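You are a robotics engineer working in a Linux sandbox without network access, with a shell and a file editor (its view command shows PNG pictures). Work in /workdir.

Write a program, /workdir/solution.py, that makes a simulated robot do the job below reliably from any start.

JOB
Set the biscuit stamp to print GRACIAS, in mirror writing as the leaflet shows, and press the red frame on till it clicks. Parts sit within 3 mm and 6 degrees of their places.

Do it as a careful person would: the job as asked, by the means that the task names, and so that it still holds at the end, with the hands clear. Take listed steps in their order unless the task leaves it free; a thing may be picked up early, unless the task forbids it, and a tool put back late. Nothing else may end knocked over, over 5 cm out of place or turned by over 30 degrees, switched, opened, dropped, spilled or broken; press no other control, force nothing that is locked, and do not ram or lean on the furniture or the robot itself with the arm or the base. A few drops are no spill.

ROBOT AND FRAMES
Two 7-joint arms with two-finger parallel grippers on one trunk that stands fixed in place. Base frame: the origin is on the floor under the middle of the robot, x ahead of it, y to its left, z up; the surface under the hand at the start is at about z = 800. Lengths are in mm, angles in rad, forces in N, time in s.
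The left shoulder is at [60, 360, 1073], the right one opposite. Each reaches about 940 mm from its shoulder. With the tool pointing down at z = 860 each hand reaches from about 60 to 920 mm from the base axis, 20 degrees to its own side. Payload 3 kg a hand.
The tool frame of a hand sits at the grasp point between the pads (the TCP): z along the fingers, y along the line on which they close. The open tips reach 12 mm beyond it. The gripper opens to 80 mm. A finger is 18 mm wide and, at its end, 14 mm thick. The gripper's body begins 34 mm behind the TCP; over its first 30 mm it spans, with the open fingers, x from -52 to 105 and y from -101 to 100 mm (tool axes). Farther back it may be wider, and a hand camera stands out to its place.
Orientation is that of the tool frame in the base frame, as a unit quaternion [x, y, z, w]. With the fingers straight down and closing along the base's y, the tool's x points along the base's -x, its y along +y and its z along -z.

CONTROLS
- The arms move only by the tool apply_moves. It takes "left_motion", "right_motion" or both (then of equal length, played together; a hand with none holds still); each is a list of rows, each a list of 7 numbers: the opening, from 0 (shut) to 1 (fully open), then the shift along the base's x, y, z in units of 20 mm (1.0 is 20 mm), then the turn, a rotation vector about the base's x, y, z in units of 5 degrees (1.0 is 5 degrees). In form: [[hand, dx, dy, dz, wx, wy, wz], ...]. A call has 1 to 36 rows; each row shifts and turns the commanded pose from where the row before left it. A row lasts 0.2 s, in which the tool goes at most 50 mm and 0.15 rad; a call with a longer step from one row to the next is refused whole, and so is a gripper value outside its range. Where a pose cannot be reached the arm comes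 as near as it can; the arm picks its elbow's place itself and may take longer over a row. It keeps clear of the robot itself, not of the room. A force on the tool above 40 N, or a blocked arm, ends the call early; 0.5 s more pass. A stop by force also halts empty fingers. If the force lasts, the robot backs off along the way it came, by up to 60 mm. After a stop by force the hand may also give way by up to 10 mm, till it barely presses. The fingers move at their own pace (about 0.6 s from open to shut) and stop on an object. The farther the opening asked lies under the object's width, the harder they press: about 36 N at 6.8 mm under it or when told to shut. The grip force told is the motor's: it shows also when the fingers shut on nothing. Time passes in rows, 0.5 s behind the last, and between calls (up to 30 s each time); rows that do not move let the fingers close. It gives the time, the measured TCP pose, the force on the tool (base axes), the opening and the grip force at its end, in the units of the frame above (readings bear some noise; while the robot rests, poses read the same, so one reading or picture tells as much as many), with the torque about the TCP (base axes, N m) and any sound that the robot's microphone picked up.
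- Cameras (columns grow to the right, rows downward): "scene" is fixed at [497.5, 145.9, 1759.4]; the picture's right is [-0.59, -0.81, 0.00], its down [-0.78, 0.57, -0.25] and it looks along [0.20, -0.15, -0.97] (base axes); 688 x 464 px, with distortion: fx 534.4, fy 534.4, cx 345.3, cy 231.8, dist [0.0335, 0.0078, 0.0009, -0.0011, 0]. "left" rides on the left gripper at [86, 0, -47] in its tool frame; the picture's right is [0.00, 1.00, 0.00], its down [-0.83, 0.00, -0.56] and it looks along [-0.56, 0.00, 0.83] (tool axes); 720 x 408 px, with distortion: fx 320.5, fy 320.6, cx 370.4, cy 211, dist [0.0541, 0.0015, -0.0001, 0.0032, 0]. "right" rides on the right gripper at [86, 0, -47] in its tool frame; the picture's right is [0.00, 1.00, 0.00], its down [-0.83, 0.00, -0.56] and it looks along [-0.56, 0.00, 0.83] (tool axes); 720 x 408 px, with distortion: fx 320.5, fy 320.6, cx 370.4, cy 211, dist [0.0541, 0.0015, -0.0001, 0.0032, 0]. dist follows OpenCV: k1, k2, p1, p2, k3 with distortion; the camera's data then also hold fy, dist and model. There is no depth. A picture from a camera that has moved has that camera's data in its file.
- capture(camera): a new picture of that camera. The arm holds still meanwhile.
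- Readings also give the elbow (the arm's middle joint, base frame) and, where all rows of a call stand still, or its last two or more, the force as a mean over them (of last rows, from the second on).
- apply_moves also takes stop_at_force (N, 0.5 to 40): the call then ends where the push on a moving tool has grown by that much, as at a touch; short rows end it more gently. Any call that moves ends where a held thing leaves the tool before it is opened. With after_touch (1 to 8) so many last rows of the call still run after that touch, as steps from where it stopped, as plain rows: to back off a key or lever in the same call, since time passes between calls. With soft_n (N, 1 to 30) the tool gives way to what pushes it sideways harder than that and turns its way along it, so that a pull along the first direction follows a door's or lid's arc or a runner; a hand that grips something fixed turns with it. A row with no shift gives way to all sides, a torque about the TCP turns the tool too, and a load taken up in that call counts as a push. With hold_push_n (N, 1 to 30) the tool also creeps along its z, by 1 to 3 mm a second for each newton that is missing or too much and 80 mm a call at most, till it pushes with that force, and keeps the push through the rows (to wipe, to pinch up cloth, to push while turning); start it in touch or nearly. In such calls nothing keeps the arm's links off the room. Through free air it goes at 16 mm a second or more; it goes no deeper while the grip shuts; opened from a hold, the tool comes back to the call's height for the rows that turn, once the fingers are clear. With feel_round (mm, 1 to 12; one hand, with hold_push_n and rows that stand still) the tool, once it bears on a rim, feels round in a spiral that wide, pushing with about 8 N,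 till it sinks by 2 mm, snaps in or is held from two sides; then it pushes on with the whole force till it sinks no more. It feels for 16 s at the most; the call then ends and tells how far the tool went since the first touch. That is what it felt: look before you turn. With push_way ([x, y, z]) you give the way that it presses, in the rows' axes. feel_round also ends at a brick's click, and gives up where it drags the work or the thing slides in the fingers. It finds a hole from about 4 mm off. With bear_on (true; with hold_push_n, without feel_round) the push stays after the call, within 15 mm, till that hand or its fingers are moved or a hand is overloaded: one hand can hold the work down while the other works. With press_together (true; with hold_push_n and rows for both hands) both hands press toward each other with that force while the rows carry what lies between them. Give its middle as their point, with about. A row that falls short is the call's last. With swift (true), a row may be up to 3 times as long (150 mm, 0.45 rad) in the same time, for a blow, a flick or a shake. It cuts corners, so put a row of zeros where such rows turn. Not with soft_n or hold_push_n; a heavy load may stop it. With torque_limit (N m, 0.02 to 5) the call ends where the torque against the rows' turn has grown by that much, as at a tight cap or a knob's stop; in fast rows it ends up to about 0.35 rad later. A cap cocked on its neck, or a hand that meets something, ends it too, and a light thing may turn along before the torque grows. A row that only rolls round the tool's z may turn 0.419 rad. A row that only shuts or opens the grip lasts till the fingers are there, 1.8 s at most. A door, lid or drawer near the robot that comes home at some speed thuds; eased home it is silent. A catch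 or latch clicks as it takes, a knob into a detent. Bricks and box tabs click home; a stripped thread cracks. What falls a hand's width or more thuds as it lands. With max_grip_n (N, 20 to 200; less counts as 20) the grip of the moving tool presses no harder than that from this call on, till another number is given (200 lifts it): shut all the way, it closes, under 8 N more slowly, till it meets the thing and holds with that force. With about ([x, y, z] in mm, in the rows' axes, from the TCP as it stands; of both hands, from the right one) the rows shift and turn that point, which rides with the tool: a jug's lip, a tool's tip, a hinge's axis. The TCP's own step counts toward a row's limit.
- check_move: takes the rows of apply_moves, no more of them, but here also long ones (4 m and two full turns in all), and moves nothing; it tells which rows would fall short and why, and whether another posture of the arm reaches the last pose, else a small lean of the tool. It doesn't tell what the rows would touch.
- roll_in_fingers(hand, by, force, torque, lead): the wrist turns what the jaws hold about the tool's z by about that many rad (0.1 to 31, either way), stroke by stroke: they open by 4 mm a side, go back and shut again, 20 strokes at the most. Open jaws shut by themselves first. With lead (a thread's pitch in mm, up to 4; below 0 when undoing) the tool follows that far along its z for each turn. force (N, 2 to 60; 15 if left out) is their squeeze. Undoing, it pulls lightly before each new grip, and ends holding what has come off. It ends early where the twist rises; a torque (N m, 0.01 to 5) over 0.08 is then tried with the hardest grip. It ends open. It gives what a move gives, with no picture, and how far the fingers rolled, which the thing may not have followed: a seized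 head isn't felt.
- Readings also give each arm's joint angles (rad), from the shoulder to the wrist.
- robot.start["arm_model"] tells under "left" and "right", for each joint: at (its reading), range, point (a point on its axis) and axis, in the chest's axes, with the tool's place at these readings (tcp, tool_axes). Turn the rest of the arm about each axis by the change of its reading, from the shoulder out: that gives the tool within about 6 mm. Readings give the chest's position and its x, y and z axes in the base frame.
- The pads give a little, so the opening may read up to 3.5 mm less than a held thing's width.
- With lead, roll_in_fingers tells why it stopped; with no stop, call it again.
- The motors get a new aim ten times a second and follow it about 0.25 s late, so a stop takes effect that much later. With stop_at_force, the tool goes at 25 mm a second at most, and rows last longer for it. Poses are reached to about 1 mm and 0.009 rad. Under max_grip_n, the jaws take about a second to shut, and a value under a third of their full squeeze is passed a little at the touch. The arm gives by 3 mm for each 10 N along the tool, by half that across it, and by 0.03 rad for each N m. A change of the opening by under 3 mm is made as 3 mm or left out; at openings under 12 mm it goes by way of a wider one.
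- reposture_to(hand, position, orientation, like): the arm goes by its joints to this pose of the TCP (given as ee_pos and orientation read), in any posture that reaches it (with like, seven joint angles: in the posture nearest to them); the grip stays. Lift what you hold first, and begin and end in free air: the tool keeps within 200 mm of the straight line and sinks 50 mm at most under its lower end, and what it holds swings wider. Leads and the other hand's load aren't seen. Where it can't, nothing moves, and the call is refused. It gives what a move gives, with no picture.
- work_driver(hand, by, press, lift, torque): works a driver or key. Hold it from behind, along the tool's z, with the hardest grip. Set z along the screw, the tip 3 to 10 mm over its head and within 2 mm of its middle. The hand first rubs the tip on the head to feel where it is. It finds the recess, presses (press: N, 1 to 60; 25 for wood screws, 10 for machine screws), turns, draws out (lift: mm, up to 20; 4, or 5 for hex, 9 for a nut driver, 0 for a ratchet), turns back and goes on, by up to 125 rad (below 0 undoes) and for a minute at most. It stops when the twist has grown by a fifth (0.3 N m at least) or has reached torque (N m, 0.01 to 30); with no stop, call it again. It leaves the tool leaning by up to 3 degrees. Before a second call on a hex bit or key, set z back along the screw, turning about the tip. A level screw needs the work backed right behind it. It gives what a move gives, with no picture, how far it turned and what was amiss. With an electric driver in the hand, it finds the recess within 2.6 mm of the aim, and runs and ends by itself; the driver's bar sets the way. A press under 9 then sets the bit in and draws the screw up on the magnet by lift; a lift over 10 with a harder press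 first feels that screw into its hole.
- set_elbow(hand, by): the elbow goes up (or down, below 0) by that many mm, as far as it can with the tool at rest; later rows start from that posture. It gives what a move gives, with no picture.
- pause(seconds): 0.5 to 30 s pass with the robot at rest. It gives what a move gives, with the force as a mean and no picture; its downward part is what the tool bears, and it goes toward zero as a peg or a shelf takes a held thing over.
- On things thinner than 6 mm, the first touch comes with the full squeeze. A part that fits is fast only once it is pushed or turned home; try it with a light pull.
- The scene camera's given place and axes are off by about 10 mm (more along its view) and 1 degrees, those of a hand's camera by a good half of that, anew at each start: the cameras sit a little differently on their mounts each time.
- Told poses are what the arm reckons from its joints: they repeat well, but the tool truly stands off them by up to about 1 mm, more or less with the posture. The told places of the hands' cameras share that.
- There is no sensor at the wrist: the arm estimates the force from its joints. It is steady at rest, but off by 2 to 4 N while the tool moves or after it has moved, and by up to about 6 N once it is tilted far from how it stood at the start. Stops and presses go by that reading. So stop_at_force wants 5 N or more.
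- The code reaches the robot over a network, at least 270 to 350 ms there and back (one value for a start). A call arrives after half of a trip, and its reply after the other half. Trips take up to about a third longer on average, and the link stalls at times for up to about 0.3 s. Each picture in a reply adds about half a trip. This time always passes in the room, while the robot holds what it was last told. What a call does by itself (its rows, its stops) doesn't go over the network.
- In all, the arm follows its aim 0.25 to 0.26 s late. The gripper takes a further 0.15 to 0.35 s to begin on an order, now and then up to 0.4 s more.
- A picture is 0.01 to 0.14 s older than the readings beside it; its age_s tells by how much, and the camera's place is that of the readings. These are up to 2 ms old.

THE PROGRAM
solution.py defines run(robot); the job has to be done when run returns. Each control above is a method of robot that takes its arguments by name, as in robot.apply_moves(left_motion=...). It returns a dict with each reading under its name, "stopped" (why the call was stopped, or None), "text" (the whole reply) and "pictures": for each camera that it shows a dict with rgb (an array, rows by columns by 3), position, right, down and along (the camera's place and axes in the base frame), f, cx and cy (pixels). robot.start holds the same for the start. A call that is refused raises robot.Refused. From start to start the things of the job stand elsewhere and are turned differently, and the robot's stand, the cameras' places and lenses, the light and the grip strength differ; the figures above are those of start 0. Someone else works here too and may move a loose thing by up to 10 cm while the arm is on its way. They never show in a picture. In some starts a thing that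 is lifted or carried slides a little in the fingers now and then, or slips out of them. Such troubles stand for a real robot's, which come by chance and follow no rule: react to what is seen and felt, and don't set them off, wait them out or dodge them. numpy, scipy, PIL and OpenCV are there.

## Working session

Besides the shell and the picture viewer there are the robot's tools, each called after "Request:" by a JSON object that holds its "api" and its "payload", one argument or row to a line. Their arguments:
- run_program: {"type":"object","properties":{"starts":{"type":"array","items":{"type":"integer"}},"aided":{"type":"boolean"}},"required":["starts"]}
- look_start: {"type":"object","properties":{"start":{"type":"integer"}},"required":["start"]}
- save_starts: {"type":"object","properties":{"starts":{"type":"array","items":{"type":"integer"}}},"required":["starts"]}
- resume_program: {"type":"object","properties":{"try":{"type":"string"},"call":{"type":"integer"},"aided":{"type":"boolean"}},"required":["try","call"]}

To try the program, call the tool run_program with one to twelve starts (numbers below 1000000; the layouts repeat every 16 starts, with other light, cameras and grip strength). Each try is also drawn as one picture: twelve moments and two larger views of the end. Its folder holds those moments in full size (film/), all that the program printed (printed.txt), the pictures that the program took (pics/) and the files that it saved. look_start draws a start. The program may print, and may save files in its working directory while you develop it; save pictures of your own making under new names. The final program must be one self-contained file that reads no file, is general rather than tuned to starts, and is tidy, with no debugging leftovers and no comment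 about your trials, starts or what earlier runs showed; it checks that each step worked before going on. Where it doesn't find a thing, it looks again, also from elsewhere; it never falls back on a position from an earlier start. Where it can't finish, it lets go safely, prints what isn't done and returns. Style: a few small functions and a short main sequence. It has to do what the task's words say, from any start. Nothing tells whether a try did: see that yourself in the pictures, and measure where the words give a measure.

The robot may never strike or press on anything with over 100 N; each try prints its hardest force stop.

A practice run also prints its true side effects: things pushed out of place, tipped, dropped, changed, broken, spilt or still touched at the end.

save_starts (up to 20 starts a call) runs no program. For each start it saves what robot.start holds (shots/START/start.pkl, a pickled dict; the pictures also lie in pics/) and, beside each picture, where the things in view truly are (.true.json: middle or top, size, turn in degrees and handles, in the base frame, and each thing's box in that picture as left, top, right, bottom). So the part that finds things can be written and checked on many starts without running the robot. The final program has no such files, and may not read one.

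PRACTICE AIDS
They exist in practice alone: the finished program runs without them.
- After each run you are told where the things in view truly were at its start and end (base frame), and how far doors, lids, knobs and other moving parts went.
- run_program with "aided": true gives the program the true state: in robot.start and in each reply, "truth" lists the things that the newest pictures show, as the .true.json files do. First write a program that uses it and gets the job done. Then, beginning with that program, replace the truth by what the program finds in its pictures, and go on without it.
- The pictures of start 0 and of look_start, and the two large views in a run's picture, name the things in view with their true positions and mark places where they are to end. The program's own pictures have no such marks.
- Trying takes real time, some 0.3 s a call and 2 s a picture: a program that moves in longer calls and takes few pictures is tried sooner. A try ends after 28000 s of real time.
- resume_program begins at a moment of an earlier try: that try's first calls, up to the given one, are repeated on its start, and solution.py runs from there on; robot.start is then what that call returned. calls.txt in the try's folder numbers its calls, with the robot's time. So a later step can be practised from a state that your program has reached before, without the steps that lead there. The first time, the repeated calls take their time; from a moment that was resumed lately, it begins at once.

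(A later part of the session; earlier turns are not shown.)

```bash
cd /workdir; cat mk.sh; wc -l src/*
```

```text
cd /workdir; cat src/a_geom.py src/b_view.py src/c_find.py src/d_arm.py src/e_plan.py src/f_job.py src/z_dev.py > solution.py; python3 -m pyflakes solution.py 2>/dev/null; python3 -c "import solution"
   96 src/a_geom.py
  265 src/b_view.py
  329 src/c_find.py
   17 src/c_find0.py
   75 src/core0.py
  298 src/d_arm.py
  240 src/e_plan.py
  502 src/f_job.py
   21 src/x_elbow.py
   14 src/x_inject.py
   24 src/x_state.py
   54 src/x_survey.py
    7 src/x_survey2.py
    9 src/x_try.py
   64 src/z_dev.py
 2015 total
```

```bash
cd /workdir; cat src/a_geom.py src/b_view.py
```

```text
"""Set the biscuit stamp to GRACIAS and press its frame on.

Lengths are in mm, angles in degrees, and poses are 4 x 4 matrices in the base frame.
"""
from collections import Counter, namedtuple
from contextlib import suppress
from copy import copy
from itertools import product

import cv2
import numpy as np
from numpy.linalg import inv, norm
from scipy.ndimage import map_coordinates
from scipy.spatial.transform import Rotation

WORD = "GRACIAS"
TABLE = 800.0
ROUNDS = 14


class Trouble(Exception):
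    """A step did not go as planned."""


class NoWay(Trouble):
    """A step can't be planned as things stand."""


# ---------------------------------------------------------------- geometry

def shift(x=0.0, y=0.0, z=0.0):
    T = np.eye(4)
    T[:3, 3] = x, y, z
    return T


def turn(x=0.0, y=0.0, z=0.0):
    T = np.eye(4)
    T[:3, :3] = cv2.Rodrigues(np.radians([x, y, z]))[0]
    return T


def placed(T, point):
    """The orientation of T at another point."""
    return shift(*(point - T[:3, 3])) @ T


def nudged(T, step):
    """T shifted by step[:3] and turned about its origin by step[3:], in base axes."""
    return placed(turn(*step[3:]) @ T, T[:3, 3] + step[:3])


def step_between(A, B):
    spin = Rotation.from_matrix(B[:3, :3] @ A[:3, :3].T).as_rotvec()
    return np.r_[B[:3, 3] - A[:3, 3], np.degrees(spin)]


def apply(T, points):
    return np.asarray(points) @ T[:3, :3].T + T[:3, 3]


def dot(a, b):
    return (a * b).sum(-1, keepdims=True)


def unit(a):
    return a / norm(a, axis=-1, keepdims=True)


def lean_of(T):
    """The angle between the z axis of T and straight up."""
    return np.degrees(np.arccos(np.clip(T[2, 2], -1, 1)))


def box(x, y, z0, z1):
    return (-x, -y, z0), (x, y, z1)


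def walls(x, y, inner_x, inner_y, z0, z1):
    """The four boxes round an opening."""
    return [((-x, -y, z0), (x, -inner_y, z1)), ((-x, inner_y, z0), (x, y, z1)),
            ((-x, -y, z0), (-inner_x, y, z1)), ((inner_x, -y, z0), (x, y, z1))]


def corners(boxes):
    return np.array([c for low, high in boxes for c in product(*zip(low, high))], float)


def lattice(low, high, gap):
    """Points on the faces of a box."""
    axes = [np.linspace(a, b, int(np.ceil((b - a) / gap)) + 1) for a, b in zip(low, high)]
    points = np.array(list(product(*axes)))
    return points[((points == low) | (points == high)).any(1)]


DOWN = turn(y=180)


# ---------------------------------------------------------------- pictures

def sample(image, uv):
    maps = uv.reshape(-1, uv.shape[-2], 2).astype(np.float32)
    values = cv2.remap(image, maps, None, cv2.INTER_LINEAR, borderMode=cv2.BORDER_REPLICATE)
    return values.reshape(uv.shape[:-1] + image.shape[2:])


def told_pose(picture):
    u, _, vt = np.linalg.svd(np.array([picture[k] for k in ("right", "down", "along")]).T)
    T = shift(*picture["position"])
    T[:3, :3] = u @ vt
    return T


Cast = namedtuple("Cast", "board table blue")  # the warmth of board and table, and how blue the board is
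USUAL = Cast(-0.53, 0.22, -0.25)


class Camera:
    """A camera, with the corrections for its place and its colour cast."""

    FIRMNESS = (0.3, 0.3, 0.3, 2, 2, 2)

    def __init__(self, robot, name):
        self.robot, self.name, self.mount, self.cast = robot, name, np.eye(4), USUAL

    def look(self):
        return View(self, self.robot.capture(camera=self.name)["pictures"][self.name])


class View:
    """One picture with its geometry."""

    FIRMNESS = (2, 2, 2, 12, 12, 12)

    def __init__(self, camera, picture):
        self.camera, self.told, self.mount = camera, told_pose(picture), np.eye(4)
        self.focal = np.array([picture["f"], picture["fy"]])
        self.centre = np.array([picture["cx"], picture["cy"]])
        self.dist = picture["dist"]
        self.image = cv2.GaussianBlur(picture["rgb"].astype(np.float32), (0, 0), 0.6)
        log = np.log(self.image + 8)
        self.blue = log[..., 2] - log[..., 1]
        self.warmth = log[..., 0] - log[..., 1] + 0.6 * self.blue
        self.maps = {}
        self.uncover()

    def map(self, colour):
        if (colour, self.camera.cast) not in self.maps:
            self.maps[colour, self.camera.cast] = colour(self).astype(np.float32)
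        return self.maps[colour, self.camera.cast]

    @property
    def pose(self):
        return self.told @ self.camera.mount @ self.mount

    def project(self, points):
        local = apply(inv(self.pose), points)
        x, y = (local[..., i] / np.maximum(local[..., 2], 1) for i in (0, 1))
        k1, k2, p1, p2, k3 = self.dist
        r2 = np.minimum(x * x + y * y, 4)
        gain = 1 + r2 * (k1 + r2 * (k2 + r2 * k3))
        return self.centre + self.focal * np.stack([x * gain + 2 * p1 * x * y + p2 * (r2 + 2 * x * x),
                                                    y * gain + 2 * p2 * x * y + p1 * (r2 + 2 * y * y)], -1)

    def uncover(self):
        self.open = np.pad(np.ones(np.subtract(self.blue.shape, 8), np.float32), 4)

    def outline(self, points):
        return cv2.convexHull(self.project(points).clip(-3000, 3000).round().astype(np.int32))

    def cover(self, points):
        """Mark the outline of these points as not to be looked at."""
        cv2.fillConvexPoly(self.open, self.outline(points), 0)

    def without(self, thing):
        view = copy(self)
        view.open = self.open.copy()
        view.cover(apply(thing.pose, thing.shape.corners))
        return view

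    def shows(self, uv):
        return sample(self.open, uv) > 0.99


def ramp(values, low, high):
    return np.clip((values - low) / (high - low), 0, 1)


def warmth(view):
    cast = view.camera.cast
    return USUAL.board + (view.warmth - cast.board) * (USUAL.table - USUAL.board) / (cast.table - cast.board)


def blue(view):
    return view.blue - view.camera.cast.blue + USUAL.blue


def green(view):
    return ramp(warmth(view), -0.2, -0.4)


def scarlet(view):
    return ramp(warmth(view), 0.4, 0.7)


def foreign(view):
    """Neither board nor table; nan where the frame is in the way."""
    return np.where(scarlet(view) > 0.3, np.nan, (1 - green(view)) * ramp(warmth(view), 0.2, 0.1))


def pale(view):
    """Paler than wood and dough."""
    return foreign(view) * ramp(blue(view), -0.42, -0.28)


def paper(view):
    return np.nan_to_num(pale(view))


def cream(view):
    """Pale like a tile, not bluish like the tray; or too bright to tell."""
    return np.maximum(pale(view) * ramp(blue(view), -0.02, -0.08), ramp(view.image[..., 1], 235, 250))


def dark(view):
    return -view.image.mean(2)


def grid(xs, ys, z):
    return np.stack(np.broadcast_arrays(xs[:, None], ys[None], z), -1).astype(float)


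# ---------------------------------------------------------------- fitting shapes to edges

def ring(x, y, z, middle=0.0):
    points = [(middle + i * x, j * y, z) for i, j in ((-1, -1), (1, -1), (1, 1), (-1, 1))]
    return [(points[i - 1], points[i]) for i in range(4)]


def posts(x, y, z0, z1):
    return [((i, j, z0), (i, j, z1)) for i in (-x, x) for j in (-y, y)]


class Shape:
    """The boxes that make up a part, and points along the edges that show in the given tone."""

    def __init__(self, name, boxes, edges=(), gap=10, tone=lambda view: view.image):
        self.name, self.boxes, self.corners, self.tone = name, np.array(boxes, float), corners(boxes), tone
        self.hull = lattice(self.corners.min(0), self.corners.max(0), 9)
        points, ways = [], []
        for a, b in np.array(edges, float):
            count = max(2, round(norm(b - a) / gap))
            points += list(np.linspace(a, b, count + 2)[1:-1])
            ways += [(b - a) / norm(b - a)] * count
        self.points, self.ways = np.array(points), np.array(ways)


class Thing:
    def __init__(self, shape, pose, letter=None):
        self.shape, self.pose, self.letter = shape, pose, letter

    @property
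    def place(self):
        return self.pose[:3, 3]

    def hides(self, points, eye):
        T = inv(self.pose)
        points = apply(T, points)[:, None]
        ray = apply(T, eye) - points + 1e-9
        a, b = (self.shape.boxes[:, 0] + 0.15 - points) / ray, (self.shape.boxes[:, 1] - 0.15 - points) / ray
        enter, leave = np.minimum(a, b).max(2), np.maximum(a, b).min(2)
        return ((leave > np.maximum(enter, 0)) & (enter < 1)).any(1)


def stamp(filled):
    """The wooden block with its tray, and with tiles in these pockets."""
    boxes = [box(95, 28, -39, -12), box(81, 17, -13, -9.1)] + walls(81, 17.5, 75.5, 13.5, -13, 0)
    boxes += [((x + 9.5, -17, -13), (x + 12.5, 17, 0)) for x in POCKETS[1:]]
    edges = ring(81, 17.5, 0) + ring(81, 17.5, -12) + posts(81, 17.5, -12, 0)
    for index, x in enumerate(POCKETS):
        if index in filled:
            boxes += list(TILE.boxes + (x, 0, -9))
        edges += ring(8.9, 10.95, 12, x) if index in filled else ring(9.5, 13.5, 0, x) + ring(9.5, 13.5, -9, x)
    return Shape("block", boxes, edges, 2)


POCKETS = range(66, -67, -22)  # the first letter is on the right, as a stamp prints mirrored
BOARD = Shape("board", [box(220, 140, -11.5, -0.5)], ring(220, 140, -0.5) + ring(220, 140, -11), 10, lambda v: 150 * v.warmth)
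LEAFLET = Shape("leaflet", [box(210, 163, -1, 0)], ring(210, 163, 0), 10, lambda v: 150 * v.warmth)
TILE = Shape("tile", [box(8.9, 12.9, 0.1, 11), box(8.9, 10.9, 10, 21)],
             ring(8.9, 12.9, 0.1) + ring(8.9, 12.95, 11)[1::2] + ring(8.9, 10.95, 21)
             + posts(8.95, 12.95, 0, 11) + posts(8.95, 10.95, 11, 21), 1.5)
BLOCK = stamp([])
TRAY = Shape("tray", [box(95, 28, -39, -12), box(81, 17.5, -13, -0.1)], ring(81, 17.5, 0), 3, lambda v: 150 * v.blue)
FRAME = Shape("frame", walls(85.5, 22, 77, 12.05, 17.3, 19.3) + walls(85.5, 22, 81.7, 18.2, 0, 18),
              ring(85.5, 22, 0) + ring(85.5, 22, 19.3) + posts(85.5, 22, 0, 19.3)
              + ring(77, 12.05, 19.3) + ring(77, 12.05, 17.3) + ring(81.7, 18.2, 0), 3)


def edge_offsets(image, uv, normal, reach):
    """How far along each normal the nearest clear edge lies, and whether there is one."""
    steps = np.arange(-reach - 1, reach + 1.01, 0.5)
    line, side = uv[:, None] + normal[:, None] * steps[:, None], normal[:, None, ::-1] * (-1.2, 1.2)
    profile = sum(sample(image, line + k * side) for k in (-1, 0, 1)).reshape(len(uv), len(steps), -1) / 3
    slope, steps = norm(profile[:, 2:] - profile[:, :-2], axis=2), steps[2:-2]
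    a, b, c = slope[:, :-2], slope[:, 1:-1], slope[:, 2:]
    merit = np.where((b >= a) & (b >= c) & (b > 4), np.minimum(b, 25) * np.exp(-(steps / reach) ** 2), 0)
    best = np.arange(len(uv)), merit.argmax(1)
    a, b, c = a[best], b[best], c[best]
    return steps[best[1]] + 0.25 * (a - c) / np.minimum(a - 2 * b + c, -1e-6), merit[best] > 0


def edge_terms(thing, view, reach, others):
    """Offsets of a thing's edges in a picture, and how they change as the thing moves."""
    points = apply(thing.pose, thing.shape.points)
    uv = view.project(points)
    seen = view.shows(uv)
    for other in [thing] + [o for o in others if o is not thing]:
        seen[seen] = ~other.hides(points[seen], view.pose[:3, 3])
    if not seen.any():
        return np.zeros((0, 3)), np.zeros((0, 3)), np.zeros(0), 0
    points, uv = points[seen], uv[seen]
    slopes = (view.project(points[:, None] + 0.1 * np.eye(3)) - uv[:, None]) / 0.1
    along = np.einsum("ni,nij->nj", thing.shape.ways[seen] @ thing.pose[:3, :3].T, slopes)
    normal = along[:, ::-1] * (1, -1) / norm(along, axis=1)[:, None]
    offset, found = edge_offsets(thing.shape.tone(view), uv, normal, reach)
    return points[found], np.einsum("nij,nj->ni", slopes, normal)[found], offset[found], len(points)


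def fit(things, views, reaches, others=(), cameras=(), firmness=(0.1, 0.1, 0.1, 0.05, 0.05, 0.05)):
    """Move things, and the mounts of these cameras or views, till the edges lie on those in the pictures.

    Returns the share of the edge points that then agree.
    """
    first = [t.pose for t in things]
    prior = np.r_[np.tile(firmness, len(things)), np.ravel([c.FIRMNESS for c in cameras])] ** 2
    for reach in reaches:
        rows, offsets, total = [], [], 0
        for (i, thing), view in product(enumerate(things), views):
            points, slope, offset, count = edge_terms(thing, view, reach, others)
            row = np.zeros((len(points), len(things) + len(cameras), 6))
            row[:, i] = np.c_[slope, np.radians(np.cross(points - thing.place, slope))]
            for j, camera in enumerate(cameras, len(things)):
                if camera in (view, view.camera):
                    axes, eye = view.pose[:3, :3], view.pose[:3, 3]
                    row[:, j] = -np.c_[slope @ axes, np.radians(np.cross(points - eye, slope)) @ axes]
            rows.append(row.reshape(len(points), len(prior)))
            offsets.append(offset)
            total += count
        J, offset = np.concatenate(rows), np.concatenate(offsets)
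        gone = np.concatenate([step_between(T, t.pose) for T, t in zip(first, things)]
                              + [step_between(np.eye(4), c.mount) for c in cameras])
        step = np.zeros(len(prior))
        for _ in range(6):
            weight = 1 / (1 + ((offset - J @ step) / max(0.4, reach / 3)) ** 2)
            step = np.linalg.solve(J.T @ (J * weight[:, None]) + np.diag(prior), J.T @ (weight * offset) - prior * gone)
        for thing, part in zip(things, step.reshape(-1, 6)):
            thing.pose = nudged(thing.pose, part)
        for camera, part in zip(cameras, step.reshape(-1, 6)[len(things):]):
            camera.mount = camera.mount @ nudged(np.eye(4), part)
    return (abs(offset - J @ step) < 0.8).sum() / (total + 20)
```

```bash
cd /workdir; cat src/c_find.py
```

```text
# ---------------------------------------------------------------- finding things

CLOSE = (8, 6, 4, 3, 2, 2)  # how many pixels edges are sought, step by step, in a close picture


def gather(views, colour, points):
    """How much each point has a colour in each view; nan where it does not show."""
    uvs = (view.project(points) for view in views)
    return np.array([np.where(v.shows(uv), sample(v.map(colour), uv), np.nan) for v, uv in zip(views, uvs)])


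def mean_of(values, weights=np.float32(1)):
    weights = np.isfinite(values) * weights
    return (np.nan_to_num(values) * weights).sum(0) / np.maximum(weights.sum(0), 1e-6)


def mostly(values):
    """A mean over views in which the few that say no count for more."""
    return mean_of(values, 1 / (np.nan_to_num(values) + 0.25))


def find_board(views):
    """The green board, with its y axis toward the leaflet."""
    points = grid(np.arange(200, 1200, 2), np.arange(-700, 700, 2), TABLE + 12)
    mask = cv2.morphologyEx(np.uint8(mean_of(gather(views, green, points)) > 0.3), cv2.MORPH_OPEN, disc(2))
    outlines = cv2.findContours(mask, cv2.RETR_EXTERNAL, cv2.CHAIN_APPROX_SIMPLE)[0]
    (j, i), size, angle = cv2.minAreaRect(max(outlines, key=cv2.contourArea))
    yaw = 90 - angle if size[0] > size[1] else -angle
    poses = [shift(*points[round(i), round(j)]) @ turn(z=yaw + half) for half in (0, 180)]
    beyond = grid(np.arange(-150, 150, 10), np.arange(200, 280, 10), 30)
    return Thing(BOARD, max(poses, key=lambda T: mean_of(gather(views, pale, apply(T, beyond))).mean()))


def calibrate(views, cameras):
    """Find the board, and correct the cameras till all views agree on it."""
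    board = find_board([view for view in views if view.camera.name != "scene"])
    fit([board], views, (30, 20, 12, 6, 3, 2, 2), cameras=cameras, firmness=(0.01, 0.01, 3, 10, 10, 0.01))
    fit([board], views, (3, 2, 2), cameras=views, firmness=(10, 10, 10, 30, 30, 30))
    top = apply(board.pose, grid(np.arange(-200, 200, 10), np.arange(-120, 120, 10), 0))
    table = apply(board.pose, grid(np.arange(-300, 300, 10), np.arange(-280, -160, 10), -12))
    for camera in cameras:
        own = [view for view in views if view.camera is camera]
        shown = gather(own, lambda v: v.warmth, top), gather(own, lambda v: v.warmth, table), gather(own, lambda v: v.blue, top)
        camera.cast = Cast(*(np.nanmedian(np.r_[values.ravel(), [usual] * 100]) for values, usual in zip(shown, USUAL)))
    return board


def redness(frame, views):
    """How well the outline of the frame agrees with what is red in the pictures."""
    both, either = 0, 1e-6
    for view in views:
        mask, red = np.zeros_like(view.open), view.map(scarlet) * view.open
        for part in frame.shape.boxes:
            cv2.fillConvexPoly(mask, view.outline(apply(frame.pose, corners([part]))), 1)
        near = cv2.dilate(mask, np.ones((41, 41)))
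        both, either = both + (mask * red).sum(), either + np.maximum(mask * view.open, red * near).sum()
    return both / either


def best_fit(shape, guesses, views, reaches, others=(), support=lambda thing: 0, **options):
    """The fit, from several first guesses, that edges and other support speak for most; and the share of its edges that agree."""
    things = [Thing(shape, T) for T in guesses]
    fits = [(thing, fit([thing], views, reaches, others, **options)) for thing in things]
    return max(fits, key=lambda pair: pair[1] + support(pair[0]))


def find_leaflet(views, board):
    """The leaflet, which leans back from a foot behind the board."""
    def standing(x, y):
        return board.pose @ shift(x, y, -9) @ turn(52.4) @ shift(0, 163)

    def contrast(T, inside, outside):
        return np.subtract(*(mean_of(gather(views, paper, apply(T, points))).mean() for points in (inside, outside)))

    foot, sides = grid(np.arange(-200, 200, 8), np.arange(2, 8, 2), 0), grid(np.array([-1, 1]), np.arange(-160, -60, 4), 0)
    y = max(range(140, 260, 3), key=lambda y: contrast(standing(0, y), foot - (0, 163, 0), -foot - (0, 163, 0)))
    x = max(range(-90, 90, 3), key=lambda x: contrast(standing(x, y), sides * (206, 1, 1), sides * (214, 1, 1)))
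    leaflet = Thing(LEAFLET, standing(x, y))
    fit([leaflet], views, (5, 3, 2, 2), [board], firmness=(0.3, 0.3, 10, 10, 10, 0.3))
    return leaflet


def surface(board, points):
    """The height of the board or the table under each point."""
    return board.place[2] - 12 * (abs(apply(inv(board.pose), points)[..., :2]) > (220, 140)).any(-1)


def colour_map(views, colour, points, blank=0):
    """How much each point has a colour from all sides, or blank; and where too few views show it to tell."""
    shown = gather(views, colour, points)
    unknown = np.isfinite(shown).sum(0) < 2
    return np.where(unknown, blank, mostly(shown)).astype(np.float32), unknown


def narrow(colours, cells):
    """The map without what is wider than so many cells."""
    return cv2.morphologyEx(colours, cv2.MORPH_TOPHAT, np.ones((cells + 1, cells + 1)))


def table_map(views, colour, board, leaflet, height, gap, width):
    """A map, in the board's axes, of the things of a colour that reach this height and are under this width."""
    points = apply(board.pose, grid(np.arange(-420, 420, gap), np.arange(-350, 220, gap), 0))
    points[..., 2] = surface(board, points) + height
    colours, unknown = colour_map([view.without(leaflet) for view in views], colour, points, 1)
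    return narrow(colours, width // gap) * ~unknown, points


def find_bar(colours, points, length, width):
    """The pose, on the table, of the rectangle that stands out best on a map with 2 mm cells."""
    best = -1, None
    for yaw in range(0, 180, 3):
        along, across, _ = np.moveaxis(abs(apply(turn(z=-yaw), grid(*[np.arange(-110, 111, 2)] * 2, 0))), -1, 0)
        inner = (along < length / 2) & (across < width / 2)
        outer = (along < length / 2 + 10) & (across < width / 2 + 10) & ~inner
        scores = cv2.filter2D(colours, -1, inner / inner.sum() - 0.7 * outer / outer.sum())
        if scores.max() > best[0]:
            best = scores.max(), shift(*points[np.unravel_index(scores.argmax(), scores.shape)][:2], TABLE) @ turn(z=yaw)
    way = points[1, 0] - points[0, 0]
    return best[1] @ turn(z=np.degrees(np.arctan2(way[1], way[0])))


def find_block(views, board, leaflet, others):
    """The block, with tiles in those pockets that have their colour; and the share of its edges that agree."""
    T = find_bar(*table_map(views, foreign, board, leaflet, 18, 2, 90), 190, 56)
    guesses = [T @ shift(z=z) @ turn(y=tilt) for z, tilt in ((39, 0), (51, 0), (48, 5), (48, -5))]
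    T = best_fit(TRAY, guesses, views, (10, 6, 4, 3, 2), others)[0].pose
    tops = [apply(T, grid(np.arange(x - 6, x + 7), np.arange(-8, 9), 8)) for x in POCKETS]
    shape = stamp([i for i, top in enumerate(tops) if mostly(gather(views, cream, top)).mean() > 0.6])
    roll = np.degrees(np.arcsin(T[2, 1]))
    return best_fit(shape, [T @ turn(a) @ shift(x) for a in (0, -roll) for x in (-1.5, 0, 1.5)], views, (3, 2, 1.5, 1.5), others)


def find_frame(views, board, leaflet, others):
    """The frame, whichever way up, from the cloud of points that look red from all sides."""
    floor, levels = apply(board.pose, grid(np.arange(-420, 420, 2), np.arange(-350, 220, 2), 0)), np.arange(-12, 92, 4)
    red = np.array([colour_map(views, scarlet, floor + (0, 0, z))[0] for z in levels])
    off_leaflet = apply(inv(leaflet.pose), floor)[..., 2] > 14 - leaflet.pose[2, 2] * levels[:, None, None]
    outline = narrow(ramp((red * off_leaflet)[3:].max(0), 0.4, 0.9), 40)
    T = find_bar(cv2.morphologyEx(outline, cv2.MORPH_CLOSE, disc(9)), floor, 171, 44)
    spots = np.array([inv(board.pose) @ T @ shift(0, y, z) for y, z in product(range(-27, 28, 3), range(9, 85, 3))])
    poses = np.array([spots @ turn(y=pitch) @ turn(roll) for pitch, roll in product(range(-24, 25, 4), range(-90, 90, 10))])

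    def share(poses, points):
        x, y, z = np.moveaxis(points @ poses[:, :3, :3].transpose(0, 2, 1) + poses[:, None, :3, 3], -1, 0)
        return map_coordinates(red, [(z + 12) / 4, (x + 420) / 2, (y + 350) / 2], order=1).mean(1)

    inside, outside = lattice(*box(80, 20, -7, 7), 40), lattice(*box(80, 28, -16, 16), 40)
    scores, poses = np.ravel([share(part, inside) - 0.5 * share(part, outside) for part in poses]), np.concatenate(poses)
    best = {np.where(poses[:, 2, 3] < height, scores, -1).argmax() for height in (5, 14, 26, 90)}
    guesses = [board.pose @ poses[i] @ shift(x, y) @ turn(roll) @ shift(z=-10)
               for i, x, y, roll in product(best, (-4, 4), (-2, 2), (-6, 6, 174, 186))]
    return best_fit(FRAME, guesses, views, (5, 4, 3, 2, 1.5, 1.5), others, lambda frame: redness(frame, views))


# ---------------------------------------------------------------- letter tiles

def arc(x, y, rx, ry, first, last):
    angles = np.radians(np.linspace(first, last, 24))
    return list(np.c_[x + rx * np.cos(angles), y + ry * np.sin(angles)])


BOWL = [(4.6, -8.2), (4.6, 8.1)] + arc(-1, 3.75, 4.2, 4.35, 90, 270) + [(4.6, -0.6)]
HOOK = [(-4.5, 5.3), (-2.5, 7.5), (0, 8), (3, 7.4), (4.8, 4.3), (4, 1.5), (0, 0)]
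STROKES = {  # the middle lines of the mirrored letters, as seen from above
    "G": [arc(0, 0, 6, 8.2, 135, -180) + [(0, -0.5)]],
    "R": [BOWL, [(-0.4, -1), (-5.7, -8.2)]],
    "A": [[(-6.1, -8.2), (0, 8.2), (6.2, -8.2)], [(-4, -2.8), (4, -2.8)]],
    "C": [arc(-0.5, 0, 6, 8.2, 135, -135)],
    "I": [[(0, -8), (0, 8)], [(-3, 8.1), (3, 8.1)], [(-3, -8.1), (3, -8.1)]],
    "S": [HOOK, np.negative(HOOK)],
    "U": [[(5.1, 8.1)] + arc(0, -3, 5.1, 5.4, 0, -180) + [(-5.1, 8.1)]],
    "P": [BOWL],
    "E": [[(-5, 8.1), (4.8, 8.1), (4.8, -8.1), (-5, -8.1)], [(4.8, 0), (-3.3, 0)]],
}
REVERSIBLE = ("I", "S")
FACE = grid(np.arange(-10, 10.1, 0.5), np.arange(-12, 12.1, 0.5), 22.2)
RESTS = [turn(), turn(y=90), turn(y=-90), turn(90), turn(-90), turn(180)]
MIDDLE = np.array([0, 0, 10.5])


def glyph(letter):
    lines = [np.int32(np.array(line)[:, ::-1] * 10 + (100, 80)) for line in STROKES[letter]]
    return cv2.GaussianBlur(cv2.polylines(np.zeros((161, 201), np.float32), lines, False, 1, 26), (0, 0), 8)[::5, ::5].copy()


GLYPHS = {letter: glyph(letter) for letter in STROKES}


def read_letter(tile, views, others):
    """Give a tile the letter on its face, and turn it so that this stands along its y axis.

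    Returns how much the face speaks for the tile's pose: above zero for a clear letter, below for a blank.
    """
    keys = [(letter, way) for letter, way in product(GLYPHS, (1, -1)) if way == 1 or letter not in REVERSIBLE]
    points, scores, weights = apply(tile.pose, FACE), [np.zeros(len(keys))], [1e-6]
    for view, face in zip(views, gather(views, dark, points)):
        ray = view.pose[:3, 3] - tile.place
        facing = unit(ray) @ tile.pose[:3, 2]
        hidden = any(o.hides(points[::20, ::24].reshape(-1, 3), view.pose[:3, 3]).mean() > 0.3 for o in others)
        if facing > 0.3 and np.isfinite(face).all() and not hidden:
            scores.append([cv2.matchTemplate(np.float32(face[::way, ::way]), GLYPHS[letter], cv2.TM_CCOEFF_NORMED).max()
                           for letter, way in keys])
            weights.append((facing * view.focal[0] / norm(ray)) ** 2)
    matches = np.average(scores, 0, weights)
    if matches.max() > 0.65:
        tile.letter, way = keys[matches.argmax()]
        tile.pose = tile.pose @ turn(z=90 - 90 * way)
    return 0.5 * min(sum(weights), 1) * (matches.max() - 0.55)


def plainness(tile, view):
    """How far the picture has one colour just inside the lower edge of a tile."""
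    foot = apply(tile.pose, TILE.points[TILE.points[:, 2] < 0.2])
    uv = view.project(foot)
    inward = unit(view.project(foot + tile.pose[:3, 2]) - uv)
    same = norm(sample(view.image, uv + 3 * inward) - sample(view.image, uv + 7 * inward), axis=1) < 14
    return 0.2 * np.average(same, weights=~tile.hides(foot, view.pose[:3, 3]) + 1e-6)


def patches(colours, points, axes):
    """Strength and pose, with its yaw up to a quarter turn, of each patch of a tile's size on a map in these axes."""
    strength = cv2.GaussianBlur(cv2.morphologyEx(colours, cv2.MORPH_OPEN, disc(5)), (0, 0), 6)
    found = []
    for i, j in np.argwhere((strength > 0.18) & (strength == cv2.dilate(strength, disc(13)))):
        patch = cv2.GaussianBlur(cv2.getRectSubPix(colours, (41, 41), (float(j), float(i))), (0, 0), 1)
        slope = np.dot((1, 1j), np.reshape(np.gradient(patch), (2, -1)))
        yaw = np.angle((abs(slope) ** 2 * np.exp(4j * np.angle(slope))).sum(), deg=True) / 4
        found.append((strength[i, j], placed(axes, points[i, j]) @ turn(z=yaw)))
    return found


def tile_spots(views, board, leaflet, block, known, least):
    """Where something like a tile lies on board, table or block that is not in the known relief; the clearest first."""
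    colours, points = table_map(views, pale, board, leaflet, 15, 1, 44)
    found = patches(colours * (known.under(points, known.narrow) < points[..., 2] - 8), points, board.pose)
    below, views = 1, [view.without(leaflet) for view in views]
    for height in (10, 27):
        points = apply(block.pose, grid(np.arange(-110, 110), np.arange(-45, 45), height))
        colours = below * colour_map(views, cream, points)[0] * (known.under(points, known.narrow) < points[..., 2] - 5)
        found += patches(colours, points, block.pose)
        below = cv2.dilate(cv2.morphologyEx(colours, cv2.MORPH_OPEN, disc(4)), disc(14))
    return [pose for strength, pose in sorted(found, key=lambda pair: -pair[0]) if strength > least]


def resting(T, point, height):
    """A tile turned like T, with its middle over the point and its lowest corner at this height."""
    middle, lowest = T[:3, :3] @ MIDDLE, (TILE.corners @ T[2, :3]).min()
    return placed(T, np.r_[point[:2] - middle[:2], height - lowest])


def settled(T):
    """How a tile that is let go at this pose comes to rest: tipped onto its nearest face."""
    axis = abs(T[2, :3]).argmax()
    tip = Rotation.align_vectors([(0, 0, 1)], [T[:3, axis] * np.sign(T[2, axis])])[0].as_rotvec()
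    lowest = min(apply(T, TILE.corners), key=lambda corner: corner[2])
    return shift(*lowest) @ turn(*np.degrees(tip)) @ shift(*-lowest) @ T


def levelled(T):
    """The pose of a tile that is seen to be nearly level, made exactly so."""
    return settled(T) if abs(T[2, :3]).max() > 0.995 else T


def find_tile(spot, views, relief, others):
    """The tile at a spot, or None: standing if that fits, else lying, else leaning on something. With its merit."""
    around = apply(spot, grid(*[np.arange(-12, 13, 4)] * 2, 0))
    views = [view for view, shown in zip(views, gather(views, pale, around[2:5, 2:5])) if np.nan_to_num(shown).mean() > 0.5]
    heights = {3 * round((height - TABLE) / 3): height for height in relief.under(around, relief.heights).ravel()}.values()
    standing = [turn(z=yaw) @ rest for rest in RESTS[::5] for yaw in range(0, 180, 30)]
    lying = [turn(z=yaw) @ rest for rest in RESTS[1:4:2] for yaw in range(0, 360, 30)]
    leaning = [turn(*lean) @ T for T in standing[:6] + lying[::3] for lean in ((28, 0), (-28, 0), (0, 28), (0, -28))]

    def improved(best, guesses, firm, reach):
        for tile in (Thing(TILE, T) for T in guesses):
            agreement = fit([tile], views, (reach, 4, 3, 2, 1.5), others, firmness=(0.1, 0.1, firm, firm, firm, 0.05))
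            middle, lowest = apply(tile.pose, MIDDLE), apply(tile.pose, TILE.corners)[:, 2].min()
            if agreement > best[0] - 0.2 and lowest > min(heights) - 4 and not any(o.hides([middle], middle)[0] for o in others):
                best = max(best, (agreement + read_letter(tile, views, others), tile), key=lambda pair: pair[0])
        return best

    best = 0.62, None
    for turns, firm, reach in ((standing[:6:3], 1, 5), (standing + lying, 1, 8), (leaning, 0.05, 5)):
        if best[0] < 0.76 and len(views) > 1:
            best = improved(best, [resting(spot @ T, spot[:3, 3], height) for T, height in product(turns, heights)], firm, reach)
            if best[1] and not best[1].letter:
                best = improved(best, tumbled(best[1].pose), firm, 5)
    return best


def tumbled(T):
    """The poses of a tile that is turned by right angles on the spot."""
    middle, lowest = apply(T, MIDDLE), apply(T, TILE.corners)[:, 2].min()
    return [resting(T @ rest @ turn(z=yaw), middle, lowest) for rest, yaw in product(RESTS, (0, 90))]


def holds(block, index, views, others):
    """Whether this letter of the word sits in its pocket."""
    tile, others = Thing(TILE, pockets(block, index)[0]), [*others, Thing(BLOCK, block.pose)]
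    if mean_of(gather(views, cream, apply(tile.pose, FACE))).mean() < 0.4:
        return False
    fit([tile], views, (3, 2), others, firmness=(3,) * 6)
    read_letter(tile, views, others)
    return tile.letter == WORD[index] and sits_at(tile, pockets(block, index))


def bare_relief(board, leaflet):
    """The table with board and leaflet on it."""
    relief = Relief()
    relief.add(apply(board.pose, BOARD.corners))
    for y in range(-163, 163, 4):
        relief.add(apply(leaflet.pose, corners([((-211, y, 0), (211, y + 4, 0))])))
    relief.add(apply(leaflet.pose, corners([((-211, 163, 0), (211, 163, -90))])))
    return relief


def find_relief(views, board, leaflet, things):
    """All that stands about but for these things: what is small counts as low, what is wide or unseen as tall."""
    relief, movable = bare_relief(board, leaflet), Relief().among([*things, leaflet])
    cells = grid(*(low + np.arange(2, size, 4) for low, size in zip(Relief.CORNER, Relief.SIZE)), TABLE)
    filled = movable.under(cells, movable.wide) == TABLE
    for level, width, overhang, height in ((16, 3, 0, 44), (45, 13, 2, 120)):
        points = cells + (0, 0, level)
        unseen = ~np.any([view.shows(view.project(points)) for view in views], 0)
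        filled &= (mostly(gather(views, foreign, points)) > 0.45) | unseen
        filled = cv2.dilate(cv2.erode(np.uint8(filled), np.ones((width, width))), np.ones((width + 2 * overhang,) * 2)) > 0
        relief.heights = np.maximum(relief.heights, np.float32(TABLE + height * np.kron(filled, np.ones((4, 4)))))
    return relief
```

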